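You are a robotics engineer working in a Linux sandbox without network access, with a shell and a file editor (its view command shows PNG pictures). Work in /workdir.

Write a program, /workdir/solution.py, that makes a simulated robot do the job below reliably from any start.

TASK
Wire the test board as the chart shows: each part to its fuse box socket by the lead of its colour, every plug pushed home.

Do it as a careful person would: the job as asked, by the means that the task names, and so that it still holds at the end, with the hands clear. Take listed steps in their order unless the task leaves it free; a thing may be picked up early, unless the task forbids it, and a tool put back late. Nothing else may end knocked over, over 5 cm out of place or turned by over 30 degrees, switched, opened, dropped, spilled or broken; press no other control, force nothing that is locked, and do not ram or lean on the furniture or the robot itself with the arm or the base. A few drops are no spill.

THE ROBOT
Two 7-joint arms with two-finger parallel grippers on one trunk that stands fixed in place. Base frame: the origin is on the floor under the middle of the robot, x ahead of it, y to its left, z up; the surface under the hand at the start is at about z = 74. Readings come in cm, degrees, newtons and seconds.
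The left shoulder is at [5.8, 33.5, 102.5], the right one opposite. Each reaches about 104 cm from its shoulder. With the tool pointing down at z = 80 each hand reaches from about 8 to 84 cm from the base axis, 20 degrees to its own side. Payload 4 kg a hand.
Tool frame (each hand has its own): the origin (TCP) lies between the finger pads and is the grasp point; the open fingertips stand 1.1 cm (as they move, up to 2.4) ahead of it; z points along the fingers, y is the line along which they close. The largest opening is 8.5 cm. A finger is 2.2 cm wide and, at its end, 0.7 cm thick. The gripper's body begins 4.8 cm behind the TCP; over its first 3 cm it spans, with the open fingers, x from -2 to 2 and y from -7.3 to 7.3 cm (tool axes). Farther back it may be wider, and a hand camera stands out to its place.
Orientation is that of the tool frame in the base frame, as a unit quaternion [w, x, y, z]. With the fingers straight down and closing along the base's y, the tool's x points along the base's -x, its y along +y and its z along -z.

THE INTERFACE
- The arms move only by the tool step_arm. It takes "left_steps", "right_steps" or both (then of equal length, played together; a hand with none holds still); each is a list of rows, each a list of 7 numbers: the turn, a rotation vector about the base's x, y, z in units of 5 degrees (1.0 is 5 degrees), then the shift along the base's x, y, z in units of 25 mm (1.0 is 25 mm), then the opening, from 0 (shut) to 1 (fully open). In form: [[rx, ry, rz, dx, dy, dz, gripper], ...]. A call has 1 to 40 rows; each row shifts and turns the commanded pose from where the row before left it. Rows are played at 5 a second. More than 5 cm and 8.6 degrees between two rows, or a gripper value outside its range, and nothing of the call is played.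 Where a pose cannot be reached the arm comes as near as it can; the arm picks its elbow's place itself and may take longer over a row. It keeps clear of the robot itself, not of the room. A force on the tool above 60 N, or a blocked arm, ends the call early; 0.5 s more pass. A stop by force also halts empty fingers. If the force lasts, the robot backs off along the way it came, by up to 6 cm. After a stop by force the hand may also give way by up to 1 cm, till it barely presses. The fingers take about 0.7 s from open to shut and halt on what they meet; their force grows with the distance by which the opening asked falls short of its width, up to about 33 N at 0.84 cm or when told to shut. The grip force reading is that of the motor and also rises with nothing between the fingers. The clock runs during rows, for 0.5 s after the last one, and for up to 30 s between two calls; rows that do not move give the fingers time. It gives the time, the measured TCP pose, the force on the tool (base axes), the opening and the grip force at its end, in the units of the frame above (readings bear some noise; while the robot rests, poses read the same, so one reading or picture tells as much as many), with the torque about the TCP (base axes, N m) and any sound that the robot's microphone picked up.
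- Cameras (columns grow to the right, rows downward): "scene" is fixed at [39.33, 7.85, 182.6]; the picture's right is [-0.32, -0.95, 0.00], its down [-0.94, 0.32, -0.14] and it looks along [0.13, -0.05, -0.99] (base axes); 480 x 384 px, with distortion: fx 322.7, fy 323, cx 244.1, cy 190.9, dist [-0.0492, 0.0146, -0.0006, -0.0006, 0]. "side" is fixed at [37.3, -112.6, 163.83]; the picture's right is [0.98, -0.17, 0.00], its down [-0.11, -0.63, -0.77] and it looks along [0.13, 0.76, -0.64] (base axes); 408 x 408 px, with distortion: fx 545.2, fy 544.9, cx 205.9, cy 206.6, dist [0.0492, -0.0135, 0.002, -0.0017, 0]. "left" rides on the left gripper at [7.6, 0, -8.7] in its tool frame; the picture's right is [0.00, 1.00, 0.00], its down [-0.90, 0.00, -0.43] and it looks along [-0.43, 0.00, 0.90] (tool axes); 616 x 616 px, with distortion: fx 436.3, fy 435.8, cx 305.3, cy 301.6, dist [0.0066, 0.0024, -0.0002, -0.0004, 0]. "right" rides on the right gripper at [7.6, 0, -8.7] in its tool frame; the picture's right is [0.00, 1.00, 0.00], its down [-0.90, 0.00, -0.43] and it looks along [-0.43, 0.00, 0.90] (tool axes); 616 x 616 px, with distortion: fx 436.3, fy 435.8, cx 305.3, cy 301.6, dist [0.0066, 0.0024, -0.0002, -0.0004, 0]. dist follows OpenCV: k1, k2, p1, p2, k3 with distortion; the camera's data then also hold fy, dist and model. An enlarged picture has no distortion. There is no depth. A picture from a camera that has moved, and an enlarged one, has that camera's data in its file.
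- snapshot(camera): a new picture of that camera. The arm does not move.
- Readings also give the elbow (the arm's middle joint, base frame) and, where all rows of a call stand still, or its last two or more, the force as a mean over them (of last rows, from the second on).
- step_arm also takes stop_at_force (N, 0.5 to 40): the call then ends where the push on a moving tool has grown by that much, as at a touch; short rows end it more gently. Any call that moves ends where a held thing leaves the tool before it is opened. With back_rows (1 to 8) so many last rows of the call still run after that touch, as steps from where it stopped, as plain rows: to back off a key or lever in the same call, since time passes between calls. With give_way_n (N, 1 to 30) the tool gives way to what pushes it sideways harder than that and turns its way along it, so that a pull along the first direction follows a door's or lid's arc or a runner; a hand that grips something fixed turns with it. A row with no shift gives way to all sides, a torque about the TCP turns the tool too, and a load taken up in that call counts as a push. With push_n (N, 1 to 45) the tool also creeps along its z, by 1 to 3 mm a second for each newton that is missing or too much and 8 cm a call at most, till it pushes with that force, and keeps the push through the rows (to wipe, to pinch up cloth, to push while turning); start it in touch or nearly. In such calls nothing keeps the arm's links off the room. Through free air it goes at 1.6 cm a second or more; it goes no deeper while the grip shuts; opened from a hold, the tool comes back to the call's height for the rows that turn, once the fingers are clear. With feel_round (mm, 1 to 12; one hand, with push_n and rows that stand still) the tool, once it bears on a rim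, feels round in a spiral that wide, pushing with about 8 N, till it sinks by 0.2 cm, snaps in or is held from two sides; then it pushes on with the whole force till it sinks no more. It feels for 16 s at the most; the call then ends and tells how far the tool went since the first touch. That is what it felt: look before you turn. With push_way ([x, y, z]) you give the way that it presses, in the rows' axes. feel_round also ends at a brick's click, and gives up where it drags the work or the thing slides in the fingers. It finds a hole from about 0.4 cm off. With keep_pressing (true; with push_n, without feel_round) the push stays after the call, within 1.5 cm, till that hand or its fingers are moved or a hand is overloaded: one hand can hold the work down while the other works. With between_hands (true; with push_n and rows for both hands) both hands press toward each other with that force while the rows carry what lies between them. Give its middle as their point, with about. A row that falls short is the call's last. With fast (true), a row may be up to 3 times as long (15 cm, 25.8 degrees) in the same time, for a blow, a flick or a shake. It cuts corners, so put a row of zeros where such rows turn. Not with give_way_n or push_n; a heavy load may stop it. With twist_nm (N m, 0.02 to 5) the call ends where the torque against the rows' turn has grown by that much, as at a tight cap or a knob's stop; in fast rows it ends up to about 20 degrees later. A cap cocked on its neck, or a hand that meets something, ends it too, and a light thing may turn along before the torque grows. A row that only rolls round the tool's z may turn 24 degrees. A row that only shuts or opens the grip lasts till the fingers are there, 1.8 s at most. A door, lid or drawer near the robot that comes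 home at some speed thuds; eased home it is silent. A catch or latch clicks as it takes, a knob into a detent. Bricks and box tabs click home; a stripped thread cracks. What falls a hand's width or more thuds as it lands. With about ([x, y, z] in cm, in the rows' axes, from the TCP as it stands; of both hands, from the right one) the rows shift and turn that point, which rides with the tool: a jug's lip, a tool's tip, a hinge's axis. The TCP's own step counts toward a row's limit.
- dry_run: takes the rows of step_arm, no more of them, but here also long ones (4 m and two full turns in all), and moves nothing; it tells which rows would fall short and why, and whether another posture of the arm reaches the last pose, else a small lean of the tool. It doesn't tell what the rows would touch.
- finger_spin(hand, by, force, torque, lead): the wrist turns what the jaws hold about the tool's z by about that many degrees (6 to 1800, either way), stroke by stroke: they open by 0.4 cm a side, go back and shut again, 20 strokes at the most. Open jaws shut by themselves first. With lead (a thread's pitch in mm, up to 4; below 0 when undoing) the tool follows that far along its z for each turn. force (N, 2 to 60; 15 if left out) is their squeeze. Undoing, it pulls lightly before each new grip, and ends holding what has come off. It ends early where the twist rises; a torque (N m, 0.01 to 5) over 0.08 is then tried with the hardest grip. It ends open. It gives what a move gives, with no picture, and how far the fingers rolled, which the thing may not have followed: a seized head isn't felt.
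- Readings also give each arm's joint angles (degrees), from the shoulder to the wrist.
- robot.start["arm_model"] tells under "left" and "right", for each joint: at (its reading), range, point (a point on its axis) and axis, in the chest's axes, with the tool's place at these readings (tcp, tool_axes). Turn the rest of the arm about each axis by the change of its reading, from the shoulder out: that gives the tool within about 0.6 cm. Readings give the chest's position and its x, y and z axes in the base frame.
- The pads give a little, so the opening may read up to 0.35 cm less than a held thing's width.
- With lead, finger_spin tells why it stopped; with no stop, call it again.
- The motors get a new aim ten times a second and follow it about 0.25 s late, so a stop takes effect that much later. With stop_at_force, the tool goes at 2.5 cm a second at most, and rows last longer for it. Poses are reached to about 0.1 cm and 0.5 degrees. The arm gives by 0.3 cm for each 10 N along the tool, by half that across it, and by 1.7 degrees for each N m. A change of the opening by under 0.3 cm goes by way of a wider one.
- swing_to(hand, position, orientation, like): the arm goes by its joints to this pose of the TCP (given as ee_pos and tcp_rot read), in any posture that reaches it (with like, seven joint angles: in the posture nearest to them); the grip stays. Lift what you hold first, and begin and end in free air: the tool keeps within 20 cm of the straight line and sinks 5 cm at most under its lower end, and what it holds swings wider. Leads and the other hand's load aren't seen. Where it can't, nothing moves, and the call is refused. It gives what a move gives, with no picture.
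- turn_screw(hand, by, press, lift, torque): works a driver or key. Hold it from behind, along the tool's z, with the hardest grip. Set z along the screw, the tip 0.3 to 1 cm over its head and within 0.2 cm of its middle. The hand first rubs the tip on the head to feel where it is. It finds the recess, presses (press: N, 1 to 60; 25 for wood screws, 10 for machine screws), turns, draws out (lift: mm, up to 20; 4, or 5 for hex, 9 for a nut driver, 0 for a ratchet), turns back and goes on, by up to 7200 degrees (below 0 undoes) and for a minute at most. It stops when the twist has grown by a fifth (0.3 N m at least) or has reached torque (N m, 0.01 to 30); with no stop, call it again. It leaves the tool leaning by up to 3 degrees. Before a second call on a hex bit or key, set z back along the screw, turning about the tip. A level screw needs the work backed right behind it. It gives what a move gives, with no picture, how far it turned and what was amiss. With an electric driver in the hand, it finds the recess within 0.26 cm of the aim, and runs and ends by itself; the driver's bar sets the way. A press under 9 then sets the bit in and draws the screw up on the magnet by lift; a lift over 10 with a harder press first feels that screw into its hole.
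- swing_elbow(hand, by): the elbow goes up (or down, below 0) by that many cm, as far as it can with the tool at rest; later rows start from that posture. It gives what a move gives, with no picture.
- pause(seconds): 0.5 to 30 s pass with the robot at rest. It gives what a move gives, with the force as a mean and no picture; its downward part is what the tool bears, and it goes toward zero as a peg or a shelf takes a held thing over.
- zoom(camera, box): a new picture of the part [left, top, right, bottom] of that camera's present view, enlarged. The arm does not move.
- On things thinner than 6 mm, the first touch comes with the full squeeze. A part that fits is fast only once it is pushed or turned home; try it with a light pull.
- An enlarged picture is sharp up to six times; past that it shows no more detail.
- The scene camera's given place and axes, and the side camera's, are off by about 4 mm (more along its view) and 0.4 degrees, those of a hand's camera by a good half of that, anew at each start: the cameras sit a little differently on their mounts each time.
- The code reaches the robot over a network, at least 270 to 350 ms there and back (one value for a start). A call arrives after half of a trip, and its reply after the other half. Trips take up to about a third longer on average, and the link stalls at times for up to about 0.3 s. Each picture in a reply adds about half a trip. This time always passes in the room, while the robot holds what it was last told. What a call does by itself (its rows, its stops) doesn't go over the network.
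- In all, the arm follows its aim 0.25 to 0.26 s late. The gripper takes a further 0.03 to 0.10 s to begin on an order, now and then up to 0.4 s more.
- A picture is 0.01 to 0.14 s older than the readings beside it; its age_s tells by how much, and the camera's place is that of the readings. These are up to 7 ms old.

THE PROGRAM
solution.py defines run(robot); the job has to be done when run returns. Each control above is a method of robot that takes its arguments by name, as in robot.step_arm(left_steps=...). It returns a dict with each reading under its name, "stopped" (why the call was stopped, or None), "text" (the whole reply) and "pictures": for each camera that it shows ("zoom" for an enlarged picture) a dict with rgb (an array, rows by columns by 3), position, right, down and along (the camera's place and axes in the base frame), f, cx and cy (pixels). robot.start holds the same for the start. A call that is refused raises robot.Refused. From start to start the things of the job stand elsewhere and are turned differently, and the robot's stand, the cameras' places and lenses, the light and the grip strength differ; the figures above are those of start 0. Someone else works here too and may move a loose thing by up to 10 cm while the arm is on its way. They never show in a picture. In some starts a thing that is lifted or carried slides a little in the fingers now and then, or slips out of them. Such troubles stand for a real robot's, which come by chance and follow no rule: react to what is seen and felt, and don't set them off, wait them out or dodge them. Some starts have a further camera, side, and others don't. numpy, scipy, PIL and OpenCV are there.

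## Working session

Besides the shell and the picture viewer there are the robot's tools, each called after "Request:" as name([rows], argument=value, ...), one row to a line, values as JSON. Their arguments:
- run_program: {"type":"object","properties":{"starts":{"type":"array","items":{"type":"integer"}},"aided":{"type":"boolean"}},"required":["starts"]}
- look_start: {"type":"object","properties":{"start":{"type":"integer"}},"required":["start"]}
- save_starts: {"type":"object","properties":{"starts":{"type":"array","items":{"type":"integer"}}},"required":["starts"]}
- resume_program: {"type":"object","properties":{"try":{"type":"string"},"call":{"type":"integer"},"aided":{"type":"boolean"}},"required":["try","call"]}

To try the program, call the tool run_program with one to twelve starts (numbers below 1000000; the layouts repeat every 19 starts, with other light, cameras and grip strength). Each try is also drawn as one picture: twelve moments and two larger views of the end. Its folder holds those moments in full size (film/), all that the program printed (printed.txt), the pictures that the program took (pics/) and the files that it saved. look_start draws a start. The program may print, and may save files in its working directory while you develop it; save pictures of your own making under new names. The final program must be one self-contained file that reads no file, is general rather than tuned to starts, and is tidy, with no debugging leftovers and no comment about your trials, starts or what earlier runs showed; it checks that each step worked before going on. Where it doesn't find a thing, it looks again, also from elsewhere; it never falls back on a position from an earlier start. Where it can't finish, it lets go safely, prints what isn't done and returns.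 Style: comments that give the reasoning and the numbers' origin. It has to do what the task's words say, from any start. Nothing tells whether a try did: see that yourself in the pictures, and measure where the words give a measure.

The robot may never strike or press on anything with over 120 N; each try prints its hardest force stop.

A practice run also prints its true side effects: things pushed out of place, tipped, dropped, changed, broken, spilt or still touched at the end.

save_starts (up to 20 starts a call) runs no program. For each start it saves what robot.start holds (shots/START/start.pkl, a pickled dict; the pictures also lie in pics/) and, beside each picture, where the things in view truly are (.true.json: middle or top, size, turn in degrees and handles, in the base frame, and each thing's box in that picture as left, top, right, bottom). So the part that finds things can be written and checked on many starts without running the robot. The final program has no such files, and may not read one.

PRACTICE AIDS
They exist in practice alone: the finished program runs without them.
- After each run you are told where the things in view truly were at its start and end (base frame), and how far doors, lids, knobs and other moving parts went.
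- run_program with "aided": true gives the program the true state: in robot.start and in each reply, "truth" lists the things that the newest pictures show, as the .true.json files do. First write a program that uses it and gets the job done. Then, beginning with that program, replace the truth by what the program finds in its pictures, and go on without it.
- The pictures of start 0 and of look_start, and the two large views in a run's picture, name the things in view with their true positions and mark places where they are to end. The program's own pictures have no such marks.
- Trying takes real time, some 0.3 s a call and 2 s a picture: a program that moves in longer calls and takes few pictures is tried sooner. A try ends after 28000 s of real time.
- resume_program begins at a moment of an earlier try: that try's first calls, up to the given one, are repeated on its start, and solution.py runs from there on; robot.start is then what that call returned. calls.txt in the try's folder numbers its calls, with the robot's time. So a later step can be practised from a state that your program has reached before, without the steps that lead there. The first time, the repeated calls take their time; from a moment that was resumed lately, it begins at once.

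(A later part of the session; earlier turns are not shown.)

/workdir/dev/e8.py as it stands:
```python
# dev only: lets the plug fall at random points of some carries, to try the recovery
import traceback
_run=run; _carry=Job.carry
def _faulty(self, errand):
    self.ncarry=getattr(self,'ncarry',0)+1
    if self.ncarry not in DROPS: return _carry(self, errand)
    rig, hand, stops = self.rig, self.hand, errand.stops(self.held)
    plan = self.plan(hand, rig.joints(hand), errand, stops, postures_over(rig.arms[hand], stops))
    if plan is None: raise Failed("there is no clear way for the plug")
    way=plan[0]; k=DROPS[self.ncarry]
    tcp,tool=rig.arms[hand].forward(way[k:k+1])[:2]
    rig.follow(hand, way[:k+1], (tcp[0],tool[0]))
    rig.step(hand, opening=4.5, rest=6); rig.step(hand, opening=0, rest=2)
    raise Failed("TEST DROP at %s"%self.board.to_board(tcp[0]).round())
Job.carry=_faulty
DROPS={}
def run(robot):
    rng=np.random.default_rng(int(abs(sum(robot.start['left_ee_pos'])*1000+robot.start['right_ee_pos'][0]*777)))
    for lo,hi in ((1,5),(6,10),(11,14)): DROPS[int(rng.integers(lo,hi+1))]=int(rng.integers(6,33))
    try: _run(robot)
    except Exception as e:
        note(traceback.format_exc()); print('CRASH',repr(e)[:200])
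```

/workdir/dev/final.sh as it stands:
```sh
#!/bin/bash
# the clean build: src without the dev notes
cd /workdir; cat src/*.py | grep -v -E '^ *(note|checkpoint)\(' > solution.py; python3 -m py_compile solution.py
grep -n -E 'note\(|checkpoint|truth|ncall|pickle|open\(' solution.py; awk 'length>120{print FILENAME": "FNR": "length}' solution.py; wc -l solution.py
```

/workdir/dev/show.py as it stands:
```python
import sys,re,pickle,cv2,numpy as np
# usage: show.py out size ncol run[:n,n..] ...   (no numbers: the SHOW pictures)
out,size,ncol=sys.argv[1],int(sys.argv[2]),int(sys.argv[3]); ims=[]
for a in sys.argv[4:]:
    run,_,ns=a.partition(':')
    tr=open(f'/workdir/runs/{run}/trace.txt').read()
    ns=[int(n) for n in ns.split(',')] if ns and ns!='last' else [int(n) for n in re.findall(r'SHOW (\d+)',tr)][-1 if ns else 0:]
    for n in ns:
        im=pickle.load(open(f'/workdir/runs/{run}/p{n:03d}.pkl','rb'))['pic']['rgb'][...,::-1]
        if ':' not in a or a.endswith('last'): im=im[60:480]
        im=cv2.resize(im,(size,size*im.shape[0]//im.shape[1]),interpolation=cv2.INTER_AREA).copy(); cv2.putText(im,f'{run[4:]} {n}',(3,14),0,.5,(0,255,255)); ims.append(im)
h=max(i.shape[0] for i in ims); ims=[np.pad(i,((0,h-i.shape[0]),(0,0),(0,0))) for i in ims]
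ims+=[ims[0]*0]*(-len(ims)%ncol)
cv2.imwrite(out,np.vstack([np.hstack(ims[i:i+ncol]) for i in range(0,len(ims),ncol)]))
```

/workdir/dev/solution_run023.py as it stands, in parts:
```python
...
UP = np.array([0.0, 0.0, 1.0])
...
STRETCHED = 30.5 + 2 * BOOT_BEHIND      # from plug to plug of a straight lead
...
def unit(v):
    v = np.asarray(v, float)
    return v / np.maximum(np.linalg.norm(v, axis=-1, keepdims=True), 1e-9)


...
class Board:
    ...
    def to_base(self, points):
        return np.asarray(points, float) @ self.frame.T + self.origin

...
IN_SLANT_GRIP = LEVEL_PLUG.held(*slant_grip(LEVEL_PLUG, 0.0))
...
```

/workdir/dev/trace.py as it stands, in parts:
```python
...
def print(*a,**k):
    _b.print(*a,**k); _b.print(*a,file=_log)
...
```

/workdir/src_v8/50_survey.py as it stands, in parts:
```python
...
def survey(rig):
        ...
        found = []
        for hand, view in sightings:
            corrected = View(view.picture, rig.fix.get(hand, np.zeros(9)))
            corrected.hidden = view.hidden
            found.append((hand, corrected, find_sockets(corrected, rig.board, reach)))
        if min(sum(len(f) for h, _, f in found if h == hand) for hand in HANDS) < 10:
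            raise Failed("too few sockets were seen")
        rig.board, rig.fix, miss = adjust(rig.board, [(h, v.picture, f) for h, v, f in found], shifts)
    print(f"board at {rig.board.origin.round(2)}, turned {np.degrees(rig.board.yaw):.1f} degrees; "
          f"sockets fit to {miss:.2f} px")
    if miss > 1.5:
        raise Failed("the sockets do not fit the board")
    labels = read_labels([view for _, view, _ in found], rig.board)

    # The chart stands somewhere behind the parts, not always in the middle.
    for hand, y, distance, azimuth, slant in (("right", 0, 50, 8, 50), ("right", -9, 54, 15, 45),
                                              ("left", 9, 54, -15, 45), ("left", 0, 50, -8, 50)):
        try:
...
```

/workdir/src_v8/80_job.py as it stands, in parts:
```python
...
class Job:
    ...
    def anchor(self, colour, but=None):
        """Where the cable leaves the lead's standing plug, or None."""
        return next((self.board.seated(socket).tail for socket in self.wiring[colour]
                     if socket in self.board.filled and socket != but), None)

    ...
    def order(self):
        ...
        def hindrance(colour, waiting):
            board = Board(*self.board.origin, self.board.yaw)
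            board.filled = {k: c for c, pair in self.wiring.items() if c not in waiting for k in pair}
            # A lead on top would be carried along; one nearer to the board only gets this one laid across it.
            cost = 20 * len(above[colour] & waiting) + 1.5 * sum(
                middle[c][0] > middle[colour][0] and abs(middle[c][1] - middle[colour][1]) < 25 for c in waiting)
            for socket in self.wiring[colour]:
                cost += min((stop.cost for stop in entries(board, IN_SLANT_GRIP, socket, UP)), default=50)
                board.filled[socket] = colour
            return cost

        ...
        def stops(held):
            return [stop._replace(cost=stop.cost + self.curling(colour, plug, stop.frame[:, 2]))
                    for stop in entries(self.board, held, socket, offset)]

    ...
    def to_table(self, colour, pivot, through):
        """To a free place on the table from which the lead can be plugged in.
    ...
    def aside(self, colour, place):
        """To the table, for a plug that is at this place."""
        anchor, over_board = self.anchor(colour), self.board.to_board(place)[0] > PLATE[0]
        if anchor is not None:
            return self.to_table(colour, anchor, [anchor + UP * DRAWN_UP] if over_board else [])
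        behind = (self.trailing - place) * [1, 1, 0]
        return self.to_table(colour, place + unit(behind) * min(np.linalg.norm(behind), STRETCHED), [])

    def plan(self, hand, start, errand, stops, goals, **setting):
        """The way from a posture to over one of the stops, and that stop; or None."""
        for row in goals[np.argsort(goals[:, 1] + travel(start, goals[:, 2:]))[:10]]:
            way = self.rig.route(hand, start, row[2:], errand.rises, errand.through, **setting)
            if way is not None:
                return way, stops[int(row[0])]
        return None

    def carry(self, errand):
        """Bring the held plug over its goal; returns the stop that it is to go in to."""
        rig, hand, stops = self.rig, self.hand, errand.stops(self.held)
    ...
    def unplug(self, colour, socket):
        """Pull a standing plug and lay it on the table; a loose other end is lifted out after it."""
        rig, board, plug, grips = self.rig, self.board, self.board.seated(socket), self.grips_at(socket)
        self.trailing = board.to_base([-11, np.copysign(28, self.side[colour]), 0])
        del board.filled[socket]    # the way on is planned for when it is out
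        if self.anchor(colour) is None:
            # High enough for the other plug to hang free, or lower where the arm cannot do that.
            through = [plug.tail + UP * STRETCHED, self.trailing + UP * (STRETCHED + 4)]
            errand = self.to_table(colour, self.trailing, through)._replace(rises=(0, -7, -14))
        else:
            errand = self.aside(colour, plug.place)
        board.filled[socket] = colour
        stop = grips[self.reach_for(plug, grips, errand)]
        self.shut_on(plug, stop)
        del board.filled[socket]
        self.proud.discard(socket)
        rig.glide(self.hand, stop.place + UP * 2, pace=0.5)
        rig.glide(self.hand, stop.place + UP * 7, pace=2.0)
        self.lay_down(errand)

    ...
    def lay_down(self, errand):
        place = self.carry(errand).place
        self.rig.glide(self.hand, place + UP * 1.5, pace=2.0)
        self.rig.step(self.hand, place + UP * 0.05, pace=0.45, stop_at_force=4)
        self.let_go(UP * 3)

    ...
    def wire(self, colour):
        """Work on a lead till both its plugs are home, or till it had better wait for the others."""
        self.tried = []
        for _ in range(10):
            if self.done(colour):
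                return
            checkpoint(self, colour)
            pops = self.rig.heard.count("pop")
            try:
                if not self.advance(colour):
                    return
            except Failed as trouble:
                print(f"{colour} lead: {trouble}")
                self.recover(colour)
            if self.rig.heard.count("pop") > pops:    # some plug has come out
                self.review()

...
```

View /workdir/v/d1.png

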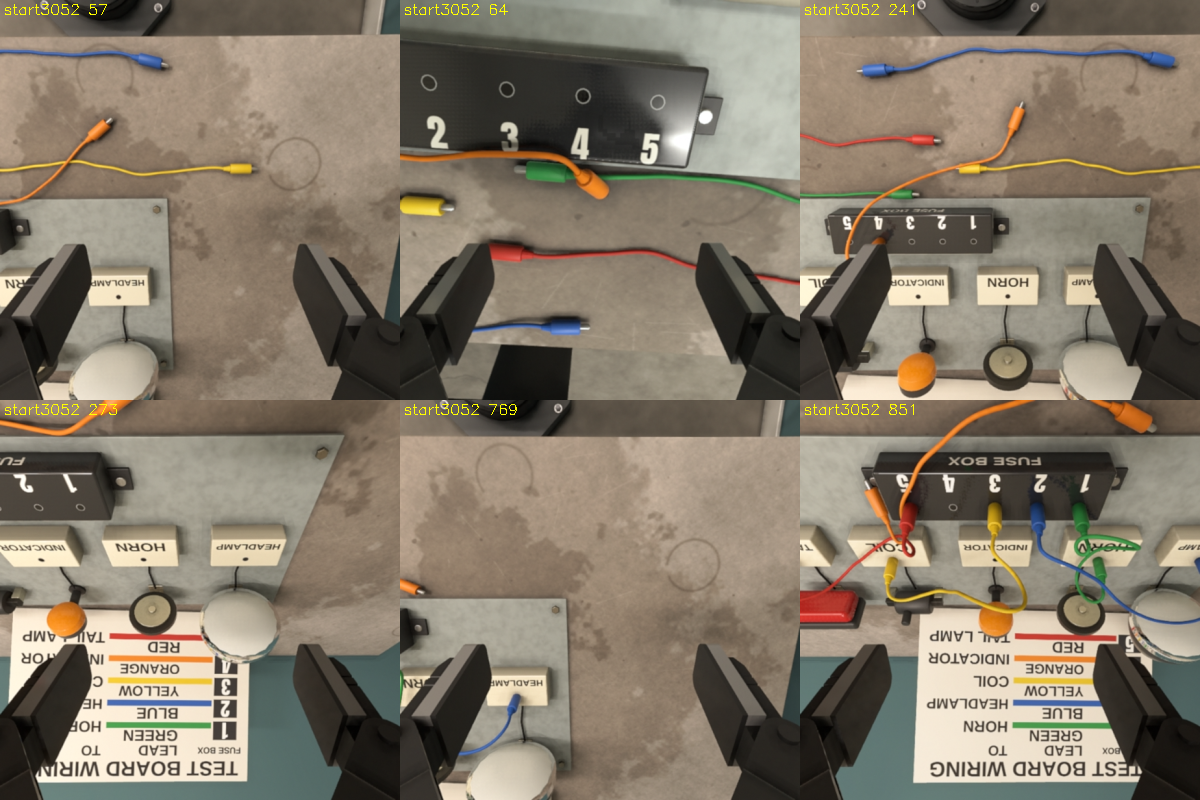

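View /workdir/v/d2.png

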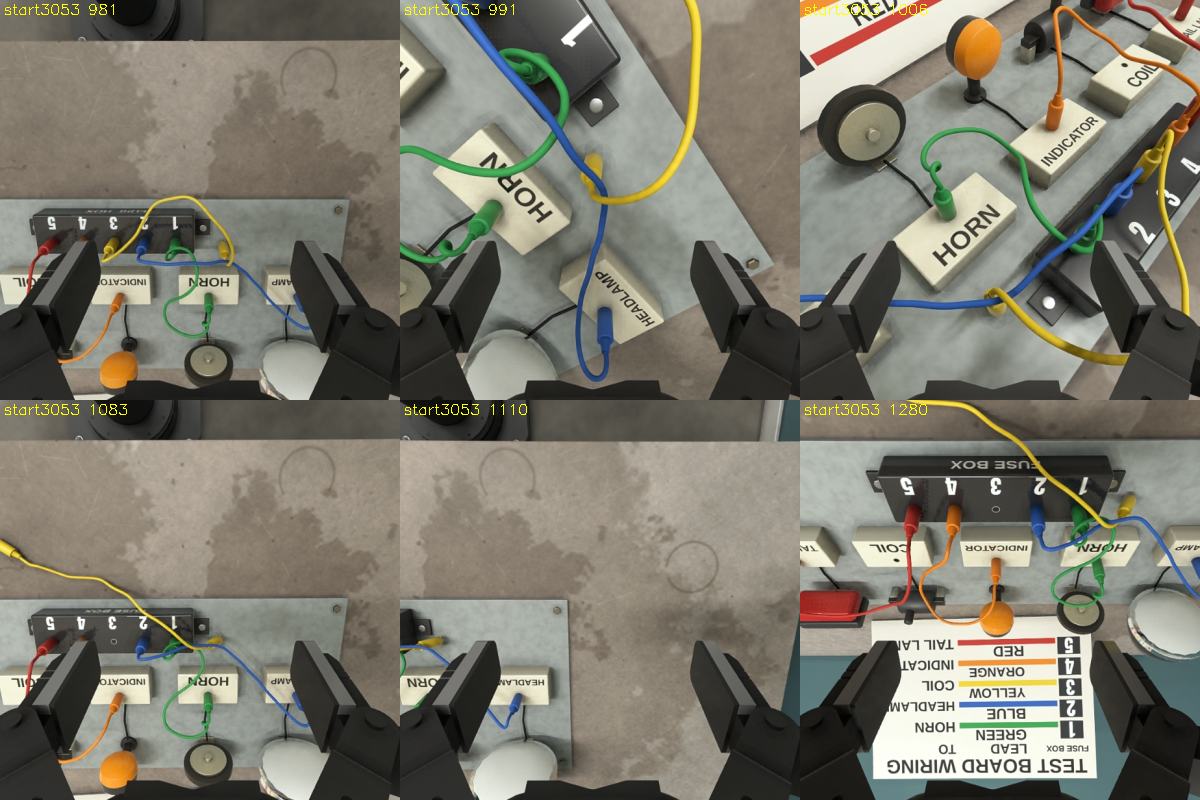

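```bash
cd /workdir; python3 - <<'EOF'
p='src/80_job.py'; s=open(p).read()
old='''        behind = (self.trailing - place) * [1, 1, 0]
        return self.to_table(colour, place + unit(behind) * min(np.linalg.norm(behind), STRETCHED), [])
'''
new='''        behind = (self.trailing - place) * [1, 1, 0]
        errand = self.to_table(colour, place + unit(behind) * min(np.linalg.norm(behind), STRETCHED), [])
        return errand if errand.stops(IN_SLANT_GRIP) else self.lifted_out(colour, self.trailing)

    def lifted_out(self, colour, over):
        """To the table, by way of such a height over a point that the lead's other plug hangs free.

        That plug comes down first, at the front of the table. Where the arm cannot go so high, it goes lower.
        """
        self.trailing = self.board.to_base([-11, np.copysign(28, self.side[colour]), 0])
        through = [over + UP * STRETCHED, self.trailing + UP * (STRETCHED + 4)]
        return self.to_table(colour, self.trailing, through)._replace(rises=(0, -7, -14))
'''
assert old in s; s=s.replace(old,new)
old=s[s.index("        self.trailing = board.to_base([-11, np.copysign(28, self.side[colour]), 0])\n        del board"):s.index("        board.filled[socket] = colour\n        stop = grips[self.reach_for")]
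new='''        del board.filled[socket]    # the way on is planned for when it is out
        errand = self.lifted_out(colour, plug.tail) if self.anchor(colour) is None else self.aside(colour, plug.place)
'''
s=s.replace(old,new)
old='''        place = self.carry(errand).place
'''
new='''        place = self.carry(errand).place
        self.tried.append((self.lay_down, place))   # if the cable draws it back, another place is next
'''
assert old in s; s=s.replace(old,new)
assert "for _ in range(10):\n            if self.done" in s
s=s.replace("for _ in range(10):\n            if self.done","for _ in range(20):\n            if self.done")
open(p,'w').write(s)
p='src/50_survey.py'; s=open(p).read()
old='''    print(f"board at {rig.board.origin.round(2)}, turned {np.degrees(rig.board.yaw):.1f} degrees; "
'''
new='''    print(f"board at {rig.board.origin.round(2).tolist()}, turned {np.degrees(rig.board.yaw):.1f} degrees; "
'''
assert old in s; open(p,'w').write(s.replace(old,new))
EOF
grep -n -A14 'def unplug' src/80_job.py; grep -h -E '^ *in hand' runs/02[01]_*/trace.txt | awk '{v=$3<0?-$3:$3; b=v<0.11?"<=.1":v<0.21?"<=.2":v<0.31?"<=.3":v<0.46?"<=.45":">"; c[b]++} END{for(k in c) print k,c[k]}'; dev/build.sh dev/trace.py dev/e8.py
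```

```text
343:    def unplug(self, colour, socket):
344-        """Pull a standing plug and lay it on the table; a loose other end is lifted out after it."""
345-        rig, board, plug, grips = self.rig, self.board, self.board.seated(socket), self.grips_at(socket)
346-        del board.filled[socket]    # the way on is planned for when it is out
347-        errand = self.lifted_out(colour, plug.tail) if self.anchor(colour) is None else self.aside(colour, plug.place)
348-        board.filled[socket] = colour
349-        stop = grips[self.reach_for(plug, grips, errand)]
350-        self.shut_on(plug, stop)
351-        del board.filled[socket]
352-        self.proud.discard(socket)
353-        rig.glide(self.hand, stop.place + UP * 2, pace=0.5)
354-        rig.glide(self.hand, stop.place + UP * 7, pace=2.0)
355-        self.lay_down(errand)
356-
357-    # -- putting a plug down
<=.45 1
<=.1 480
<=.2 6
<=.3 2
> 1
```

Request:
run_program(starts=[3052,3053,3056,3058,3050,3051], aided=true)

```text
start 3052: the program ran to its end; ended at 1454 s after 717 calls; force stops 0; side effects: none; picture: runs/025_start3052/film.png
truly, at the start (base frame, cm): blue lead middle [39.2, 8.6, 74.3]; blue bullet plug middle [39.9, 25.7, 74.6], turned -13.0 degrees; blue bullet plug middle [40.9, -8.5, 74.6], turned -176.0 degrees; green lead middle [55.9, -23.8, 74.3]; green bullet plug middle [56.2, -6.6, 74.6], turned -1.0 degrees; green bullet plug middle [55.9, -41.0, 74.6], turned 179.0 degrees; orange lead middle [42.8, 21.0, 74.3]; orange bullet plug middle [42.5, 38.1, 74.6], turned 178.0 degrees; orange bullet plug middle [41.6, 3.9, 74.6], turned -12.0 degrees; yellow lead middle [52.8, 19.7, 74.3]; yellow bullet plug middle [52.9, 36.8, 74.6], turned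 179.0 degrees; yellow bullet plug middle [52.8, 2.5, 74.6], turned 1.0 degrees; red lead middle [48.5, -20.4, 74.3]; red bullet plug middle [49.1, -3.2, 74.6], turned -2.0 degrees; red bullet plug middle [47.7, -37.6, 74.6], turned 177.0 degrees
truly, at the end (base frame, cm): blue lead middle [68.2, 9.4, 83.7]; blue bullet plug middle [70.5, 20.0, 78.3], turned 142.0 degrees; blue bullet plug middle [61.9, -1.0, 78.9], turned 174.0 degrees; green lead middle [64.7, 3.2, 81.0]; green bullet plug middle [61.9, 3.0, 78.9], turned 17.0 degrees; green bullet plug middle [70.5, 7.5, 78.3], turned 114.0 degrees; orange lead middle [70.4, -9.3, 82.0]; orange bullet plug middle [70.5, -5.0, 78.3], turned 66.0 degrees; orange bullet plug middle [61.9, -9.0, 78.9], turned 131.0 degrees; yellow lead middle [63.8, -10.8, 81.9]; yellow bullet plug middle [70.5, -17.5, 78.3], turned 69.0 degrees; yellow bullet plug middle [61.9, -5.0, 78.9], turned 160.0 degrees; red lead middle [69.6, -21.1, 81.3]; red bullet plug middle [61.9, -13.0, 78.9], turned 78.0 degrees; red bullet plug middle [70.5, -30.0, 78.3], turned 109.0 degrees
board at [61.9, -4.97, 74.06], turned 0.0 degrees; sockets fit to 0.10 px
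wiring in the order orange, green, yellow, blue, red
orange lead: TEST DROP at [-10.  -2.   9.]
orange lead: the hand has no room at the plug
green lead: the hand has no room at the plug
green lead: the fingers have no room at the plug
yellow lead: TEST DROP at [-10.   4.  10.]
yellow lead: the hand has no room at the plug
yellow lead: TEST DROP at [-11.  10.  10.]
yellow lead: the hand has no room at the plug
yellow lead: a cable lies too close to the plug
red lead: no arm has room to take the plug
all five leads are wired

start 3053: the program ran to its end; ended at 1898 s after 901 calls; force stops 0; side effects: none; picture: runs/025_start3053/film.png
truly, at the start (base frame, cm): blue lead middle [38.6, 36.8, 74.3]; blue bullet plug middle [39.0, 54.0, 74.6], turned 178.0 degrees; blue bullet plug middle [38.4, 19.7, 74.6], turned 0.0 degrees; green lead middle [35.0, -4.0, 74.3]; green bullet plug middle [37.6, 13.0, 74.6], turned -8.0 degrees; green bullet plug middle [32.3, -21.0, 74.6], turned 171.0 degrees; orange lead middle [32.8, 26.3, 74.3]; orange bullet plug middle [34.4, 43.4, 74.6], turned 174.0 degrees; orange bullet plug middle [31.3, 9.2, 74.6], turned -4.0 degrees; yellow lead middle [43.8, 28.4, 74.3]; yellow bullet plug middle [45.1, 45.5, 74.6], turned 175.0 degrees; yellow bullet plug middle [42.6, 11.2, 74.6], turned -4.0 degrees; red lead middle [43.6, -18.4, 74.3]; red bullet plug middle [38.8, -1.9, 74.6], turned 17.0 degrees; red bullet plug middle [48.3, -34.9, 74.6], turned -165.0 degrees
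truly, at the end (base frame, cm): blue lead middle [57.8, 24.8, 85.0]; blue bullet plug middle [60.5, 35.0, 78.3], turned 51.0 degrees; blue bullet plug middle [51.9, 14.0, 78.9], turned 177.0 degrees; green lead middle [60.6, 21.1, 80.5]; green bullet plug middle [51.9, 18.1, 79.0], turned 41.0 degrees; green bullet plug middle [60.5, 22.5, 78.3], turned 178.0 degrees; orange lead middle [60.0, 4.8, 81.1]; orange bullet plug middle [60.5, 10.0, 78.3], turned 14.0 degrees; orange bullet plug middle [51.9, 6.0, 78.9], turned 99.0 degrees; yellow lead middle [59.3, 4.6, 81.6]; yellow bullet plug middle [60.5, -2.5, 78.3], turned 172.0 degrees; yellow bullet plug middle [51.9, 10.0, 78.9], turned -75.0 degrees; red lead middle [60.1, -5.2, 83.3]; red bullet plug middle [51.9, 2.0, 78.9], turned 48.0 degrees; red bullet plug middle [60.5, -15.0, 78.3], turned 95.0 degrees
board at [51.9, 10.03, 74.06], turned 0.1 degrees; sockets fit to 0.10 px
wiring in the order orange, yellow, red, green, blue
orange lead: the hand has no room at the plug
yellow lead: TEST DROP at [-9.  3. 10.]
yellow lead: the hand has no room at the plug
yellow lead: TEST DROP at [ 3. -6. 26.]
yellow lead: the hand has no room at the plug
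yellow lead: the fingers have no room at the plug
yellow lead: a cable lies too close to the plug
yellow lead: the fingers shut to 0.01 cm, not on a plug alone
yellow lead: a cable lies too close to the plug
yellow lead: TEST DROP at [-12.   6.   9.]
yellow lead: no arm has room to take the plug
yellow lead: the fingers met something beside the plug
yellow lead: a cable lies too close to the plug
yellow lead: the fingers met something beside the plug
yellow lead: no arm has room to take the plug
yellow lead: no arm has room to take the plug
all five leads are wired

start 3056: the program ran to its end; ended at 1543 s after 771 calls; force stops 0; side effects: none; picture: runs/025_start3056/film.png
truly, at the start (base frame, cm): blue lead middle [46.1, 14.8, 74.3]; blue bullet plug middle [46.5, 32.0, 74.6], turned -1.0 degrees; blue bullet plug middle [45.6, -2.3, 74.6], turned 178.0 degrees; green lead middle [42.8, -33.6, 74.3]; green bullet plug middle [43.0, -16.4, 74.6], turned 0.0 degrees; green bullet plug middle [42.5, -50.7, 74.6], turned 178.0 degrees; orange lead middle [32.4, 1.0, 74.3]; orange bullet plug middle [34.5, 18.0, 74.6], turned 173.0 degrees; orange bullet plug middle [30.6, -16.1, 74.6], turned -4.0 degrees; yellow lead middle [40.6, 9.5, 74.3]; yellow bullet plug middle [44.3, 26.2, 74.6], turned -9.0 degrees; yellow bullet plug middle [35.9, -7.1, 74.6], turned 161.0 degrees; red lead middle [33.2, -25.8, 74.3]; red bullet plug middle [32.0, -8.7, 74.6], turned 2.0 degrees; red bullet plug middle [34.6, -42.9, 74.6], turned -176.0 degrees
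truly, at the end (base frame, cm): blue lead middle [53.4, 6.1, 82.3]; blue bullet plug middle [60.5, 15.1, 78.3], turned 15.0 degrees; green lead middle [54.8, -1.6, 80.7]; green bullet plug middle [51.9, -2.0, 78.9], turned 99.0 degrees; green bullet plug middle [60.5, 2.5, 78.3], turned 127.0 degrees; orange lead middle [52.3, -13.0, 82.0]; orange bullet plug middle [60.5, -10.0, 78.3], turned -120.0 degrees; orange bullet plug middle [51.9, -14.0, 78.9], turned 170.0 degrees; yellow lead middle [60.3, -15.7, 81.4]; yellow bullet plug middle [60.5, -22.5, 78.3], turned -46.0 degrees; yellow bullet plug middle [51.9, -10.0, 78.9], turned 174.0 degrees; red lead middle [58.6, -24.9, 85.6]; red bullet plug middle [51.9, -18.0, 78.9], turned 91.0 degrees; red bullet plug middle [60.5, -35.0, 78.3], turned -174.0 degrees
board at [51.89, -9.98, 74.03], turned 0.2 degrees; sockets fit to 0.16 px
wiring in the order green, blue, orange, yellow, red
blue lead: the hand has no room at the plug
blue lead: the fingers have no room at the plug
blue lead: no arm has room to take the plug
blue lead: the hand has no room at the plug
blue lead: the fingers have no room at the plug
blue lead: TEST DROP at [-11.  22.  34.]
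orange lead: a cable lies too close to the plug
orange lead: TEST DROP at [-11.  -4.  10.]
orange lead: TEST DROP at [-7.  5. 19.]
yellow lead: no arm has room to take the plug
yellow lead: no arm has room to take the plug
yellow lead: no arm has room to take the plug
all five leads are wired

start 3058: the program ran to its end; ended at 1603 s after 782 calls; force stops 0; side effects: none; picture: runs/025_start3058/film.png
truly, at the start (base frame, cm): blue lead middle [47.3, 11.6, 74.3]; blue bullet plug middle [46.5, 28.7, 74.6], turned -178.0 degrees; blue bullet plug middle [48.3, -5.6, 74.6], turned 4.0 degrees; green lead middle [53.7, -35.2, 74.3]; green bullet plug middle [51.9, -18.1, 74.6], turned 6.0 degrees; green bullet plug middle [55.4, -52.3, 74.6], turned -175.0 degrees; orange lead middle [42.3, 16.2, 74.3]; orange bullet plug middle [42.1, 33.4, 74.6], turned -180.0 degrees; orange bullet plug middle [42.7, -0.9, 74.6], turned 2.0 degrees; yellow lead middle [54.3, 8.7, 74.3]; yellow bullet plug middle [54.8, 25.8, 74.6], turned 178.0 degrees; yellow bullet plug middle [53.9, -8.5, 74.6], turned -1.0 degrees; red lead middle [45.3, -33.4, 74.3]; red bullet plug middle [41.3, -16.7, 74.6], turned 14.0 degrees; red bullet plug middle [49.2, -50.1, 74.6], turned -167.0 degrees
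truly, at the end (base frame, cm): blue lead middle [68.4, 4.7, 84.1]; blue bullet plug middle [70.5, 15.1, 78.3], turned 97.0 degrees; blue bullet plug middle [62.0, -6.0, 78.9], turned -174.0 degrees; green lead middle [62.7, 0.4, 79.7]; green bullet plug middle [61.9, -2.0, 78.9], turned 6.0 degrees; green bullet plug middle [70.5, 2.5, 78.3], turned 20.0 degrees; orange lead middle [64.7, -12.1, 82.2]; orange bullet plug middle [70.5, -10.0, 78.3], turned -32.0 degrees; orange bullet plug middle [61.9, -14.0, 78.9], turned 107.0 degrees; yellow lead middle [70.3, -14.7, 82.0]; yellow bullet plug middle [70.5, -22.5, 78.3], turned 122.0 degrees; yellow bullet plug middle [61.9, -10.0, 78.9], turned 125.0 degrees; red lead middle [69.9, -24.5, 83.4]; red bullet plug middle [61.9, -18.0, 78.9], turned 78.0 degrees; red bullet plug middle [70.5, -35.0, 78.3], turned -170.0 degrees
board at [61.9, -9.97, 74.04], turned 0.0 degrees; sockets fit to 0.07 px
wiring in the order orange, green, yellow, blue, red
orange lead: TEST DROP at [-16.   6.  10.]
orange lead: a cable lies too close to the plug
orange lead: the fingers met something beside the plug
green lead: TEST DROP at [ 4. 11. 26.]
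green lead: the hand has no room at the plug
green lead: the fingers have no room at the plug
green lead: the hand has no room at the plug
green lead: no arm has room to take the plug
green lead: no arm has room to take the plug
green lead: TEST DROP at [-20.  16.  11.]
green lead: no arm has room to take the plug
yellow lead: the hand has no room at the plug
all five leads are wired

start 3050: the program ran to its end; ended at 1513 s after 740 calls; force stops 0; side effects: none; picture: runs/025_start3050/film.png
truly, at the start (base frame, cm): blue lead middle [42.6, 15.7, 74.3]; blue bullet plug middle [43.9, 32.9, 74.6], turned 175.0 degrees; blue bullet plug middle [41.3, -1.4, 74.6], turned -4.0 degrees; green lead middle [50.7, -25.2, 74.3]; green bullet plug middle [50.3, -8.0, 74.6], turned 2.0 degrees; green bullet plug middle [50.9, -42.4, 74.6], turned -180.0 degrees; orange lead middle [37.2, 6.1, 74.3]; orange bullet plug middle [37.9, 23.2, 74.6], turned 177.0 degrees; orange bullet plug middle [36.7, -11.1, 74.6], turned -1.0 degrees; yellow lead middle [49.1, 16.9, 74.3]; yellow bullet plug middle [49.0, 34.1, 74.6], turned -180.0 degrees; yellow bullet plug middle [49.4, -0.3, 74.6], turned 1.0 degrees; red lead middle [35.6, -21.9, 74.3]; red bullet plug middle [35.6, -4.7, 74.6], turned 0.0 degrees; red bullet plug middle [35.4, -39.1, 74.6], turned 179.0 degrees
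truly, at the end (base frame, cm): blue lead middle [63.6, 4.5, 83.7]; blue bullet plug middle [65.5, 15.0, 78.3], turned 73.0 degrees; blue bullet plug middle [56.9, -6.0, 78.9], turned -176.0 degrees; green lead middle [58.5, -1.4, 80.2]; green bullet plug middle [56.9, -2.0, 78.9], turned 69.0 degrees; green bullet plug middle [65.5, 2.5, 78.3], turned 84.0 degrees; orange lead middle [65.0, -14.0, 80.7]; orange bullet plug middle [65.5, -10.0, 78.3], turned 76.0 degrees; orange bullet plug middle [56.9, -14.0, 78.9], turned 124.0 degrees; yellow lead middle [64.5, -16.9, 80.0]; yellow bullet plug middle [65.6, -22.4, 78.4], turned 69.0 degrees; yellow bullet plug middle [56.9, -10.0, 78.9], turned 141.0 degrees; red lead middle [63.6, -25.1, 85.8]; red bullet plug middle [56.9, -18.0, 78.9], turned 80.0 degrees; red bullet plug middle [65.5, -35.0, 78.3], turned -179.0 degrees
board at [56.91, -9.98, 74.05], turned -0.1 degrees; sockets fit to 0.11 px
wiring in the order orange, green, yellow, blue, red
orange lead: a cable lies too close to the plug
orange lead: the fingers met something beside the plug
orange lead: TEST DROP at [-15.  17.  11.]
orange lead: the hand has no room at the plug
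green lead: the hand has no room at the plug
green lead: TEST DROP at [-20.  10.  11.]
green lead: no arm has room to take the plug
yellow lead: TEST DROP at [ 2. -4. 26.]
yellow lead: the hand has no room at the plug
yellow lead: the fingers have no room at the plug
all five leads are wired

start 3051: the program ran to its end; ended at 1901 s after 906 calls; force stops 0; side effects: none; picture: runs/025_start3051/film.png
truly, at the start (base frame, cm): blue lead middle [35.8, 31.7, 74.4]; blue bullet plug middle [42.1, 47.6, 74.6], turned 159.0 degrees; blue bullet plug middle [32.7, 15.3, 74.6], turned 0.0 degrees; green lead middle [37.5, -10.6, 74.3]; green bullet plug middle [38.6, 6.5, 74.6], turned -3.0 degrees; green bullet plug middle [36.3, -27.8, 74.6], turned 176.0 degrees; orange lead middle [26.0, 26.2, 74.3]; orange bullet plug middle [25.4, 43.3, 74.6], turned -178.0 degrees; orange bullet plug middle [26.7, 9.0, 74.6], turned 3.0 degrees; yellow lead middle [36.2, 33.7, 74.3]; yellow bullet plug middle [36.6, 50.8, 74.6], turned 166.0 degrees; yellow bullet plug middle [40.0, 17.1, 74.6], turned 19.0 degrees; red lead middle [29.4, -13.4, 74.3]; red bullet plug middle [30.6, 3.7, 74.6], turned -4.0 degrees; red bullet plug middle [28.0, -30.6, 74.6], turned 175.0 degrees
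truly, at the end (base frame, cm): blue lead middle [52.1, 26.6, 80.1]; blue bullet plug middle [55.6, 35.0, 78.4], turned 162.0 degrees; blue bullet plug middle [47.0, 14.1, 79.0], turned -141.0 degrees; green lead middle [54.3, 20.7, 80.5]; green bullet plug middle [55.5, 22.5, 78.3], turned 70.0 degrees; green bullet plug middle [46.9, 18.0, 78.9], turned -103.0 degrees; orange lead middle [49.8, 8.1, 83.4]; orange bullet plug middle [46.9, 6.0, 78.9], turned 134.0 degrees; orange bullet plug middle [55.5, 10.0, 78.3], turned -120.0 degrees; yellow lead middle [54.8, 3.2, 80.6]; yellow bullet plug middle [55.5, -2.5, 78.3], turned 61.0 degrees; yellow bullet plug middle [46.9, 10.0, 78.9], turned 179.0 degrees; red lead middle [54.6, -6.6, 82.9]; red bullet plug middle [46.9, 2.0, 78.9], turned 2.0 degrees; red bullet plug middle [55.6, -15.0, 78.4], turned 53.0 degrees
board at [46.9, 10.02, 74.0], turned 0.0 degrees; sockets fit to 0.09 px
wiring in the order green, blue, orange, yellow, red
green lead: TEST DROP at [-9.  6.  9.]
green lead: the hand has no room at the plug
blue lead: the hand has no room at the plug
orange lead: no arm has room to take the plug
orange lead: TEST DROP at [-18.  -7.  11.]
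orange lead: no arm has room to take the plug
orange lead: the fingers met something beside the plug
orange lead: no arm has room to take the plug
orange lead: no arm has room to take the plug
orange lead: the fingers met something beside the plug
orange lead: the hand has no room at the plug
orange lead: TEST DROP at [-10.  -3.  10.]
all five leads are wired
```

```bash
cd /workdir; grep -E 'socket 1 ' runs/025_start3056/trace.txt | tail -2; python3 dev/show.py v/d3.png 900 1 025_start3056:last; rm -rf src_v9; cp -r src src_v9; dev/final.sh; diff dev/solution_run023.py solution.py
```

```text
    socket 1 rise 1.15 agreement 0.00
    socket 1 rise -0.10 agreement 0.83
1797 solution.py
807c807
<     print(f"board at {rig.board.origin.round(2)}, turned {np.degrees(rig.board.yaw):.1f} degrees; "
---
>     print(f"board at {rig.board.origin.round(2).tolist()}, turned {np.degrees(rig.board.yaw):.1f} degrees; "
1354c1354,1364
<         return self.to_table(colour, place + unit(behind) * min(np.linalg.norm(behind), STRETCHED), [])
---
>         errand = self.to_table(colour, place + unit(behind) * min(np.linalg.norm(behind), STRETCHED), [])
>         return errand if errand.stops(IN_SLANT_GRIP) else self.lifted_out(colour, self.trailing)
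> 
>     def lifted_out(self, colour, over):
>         """To the table, by way of such a height over a point that the lead's other plug hangs free.
> 
>         That plug comes down first, at the front of the table. Where the arm cannot go so high, it goes lower.
>         """
>         self.trailing = self.board.to_base([-11, np.copysign(28, self.side[colour]), 0])
>         through = [over + UP * STRETCHED, self.trailing + UP * (STRETCHED + 4)]
>         return self.to_table(colour, self.trailing, through)._replace(rises=(0, -7, -14))
1506d1515
<         self.trailing = board.to_base([-11, np.copysign(28, self.side[colour]), 0])
1508,1513c1517
<         if self.anchor(colour) is None:
<             # High enough for the other plug to hang free, or lower where the arm cannot do that.
<             through = [plug.tail + UP * STRETCHED, self.trailing + UP * (STRETCHED + 4)]
<             errand = self.to_table(colour, self.trailing, through)._replace(rises=(0, -7, -14))
<         else:
<             errand = self.aside(colour, plug.place)
---
>         errand = self.lifted_out(colour, plug.tail) if self.anchor(colour) is None else self.aside(colour, plug.place)
1540a1545
>         self.tried.append((self.lay_down, place))   # if the cable draws it back, another place is next
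1713c1718
<         for _ in range(10):
---
>         for _ in range(20):
```

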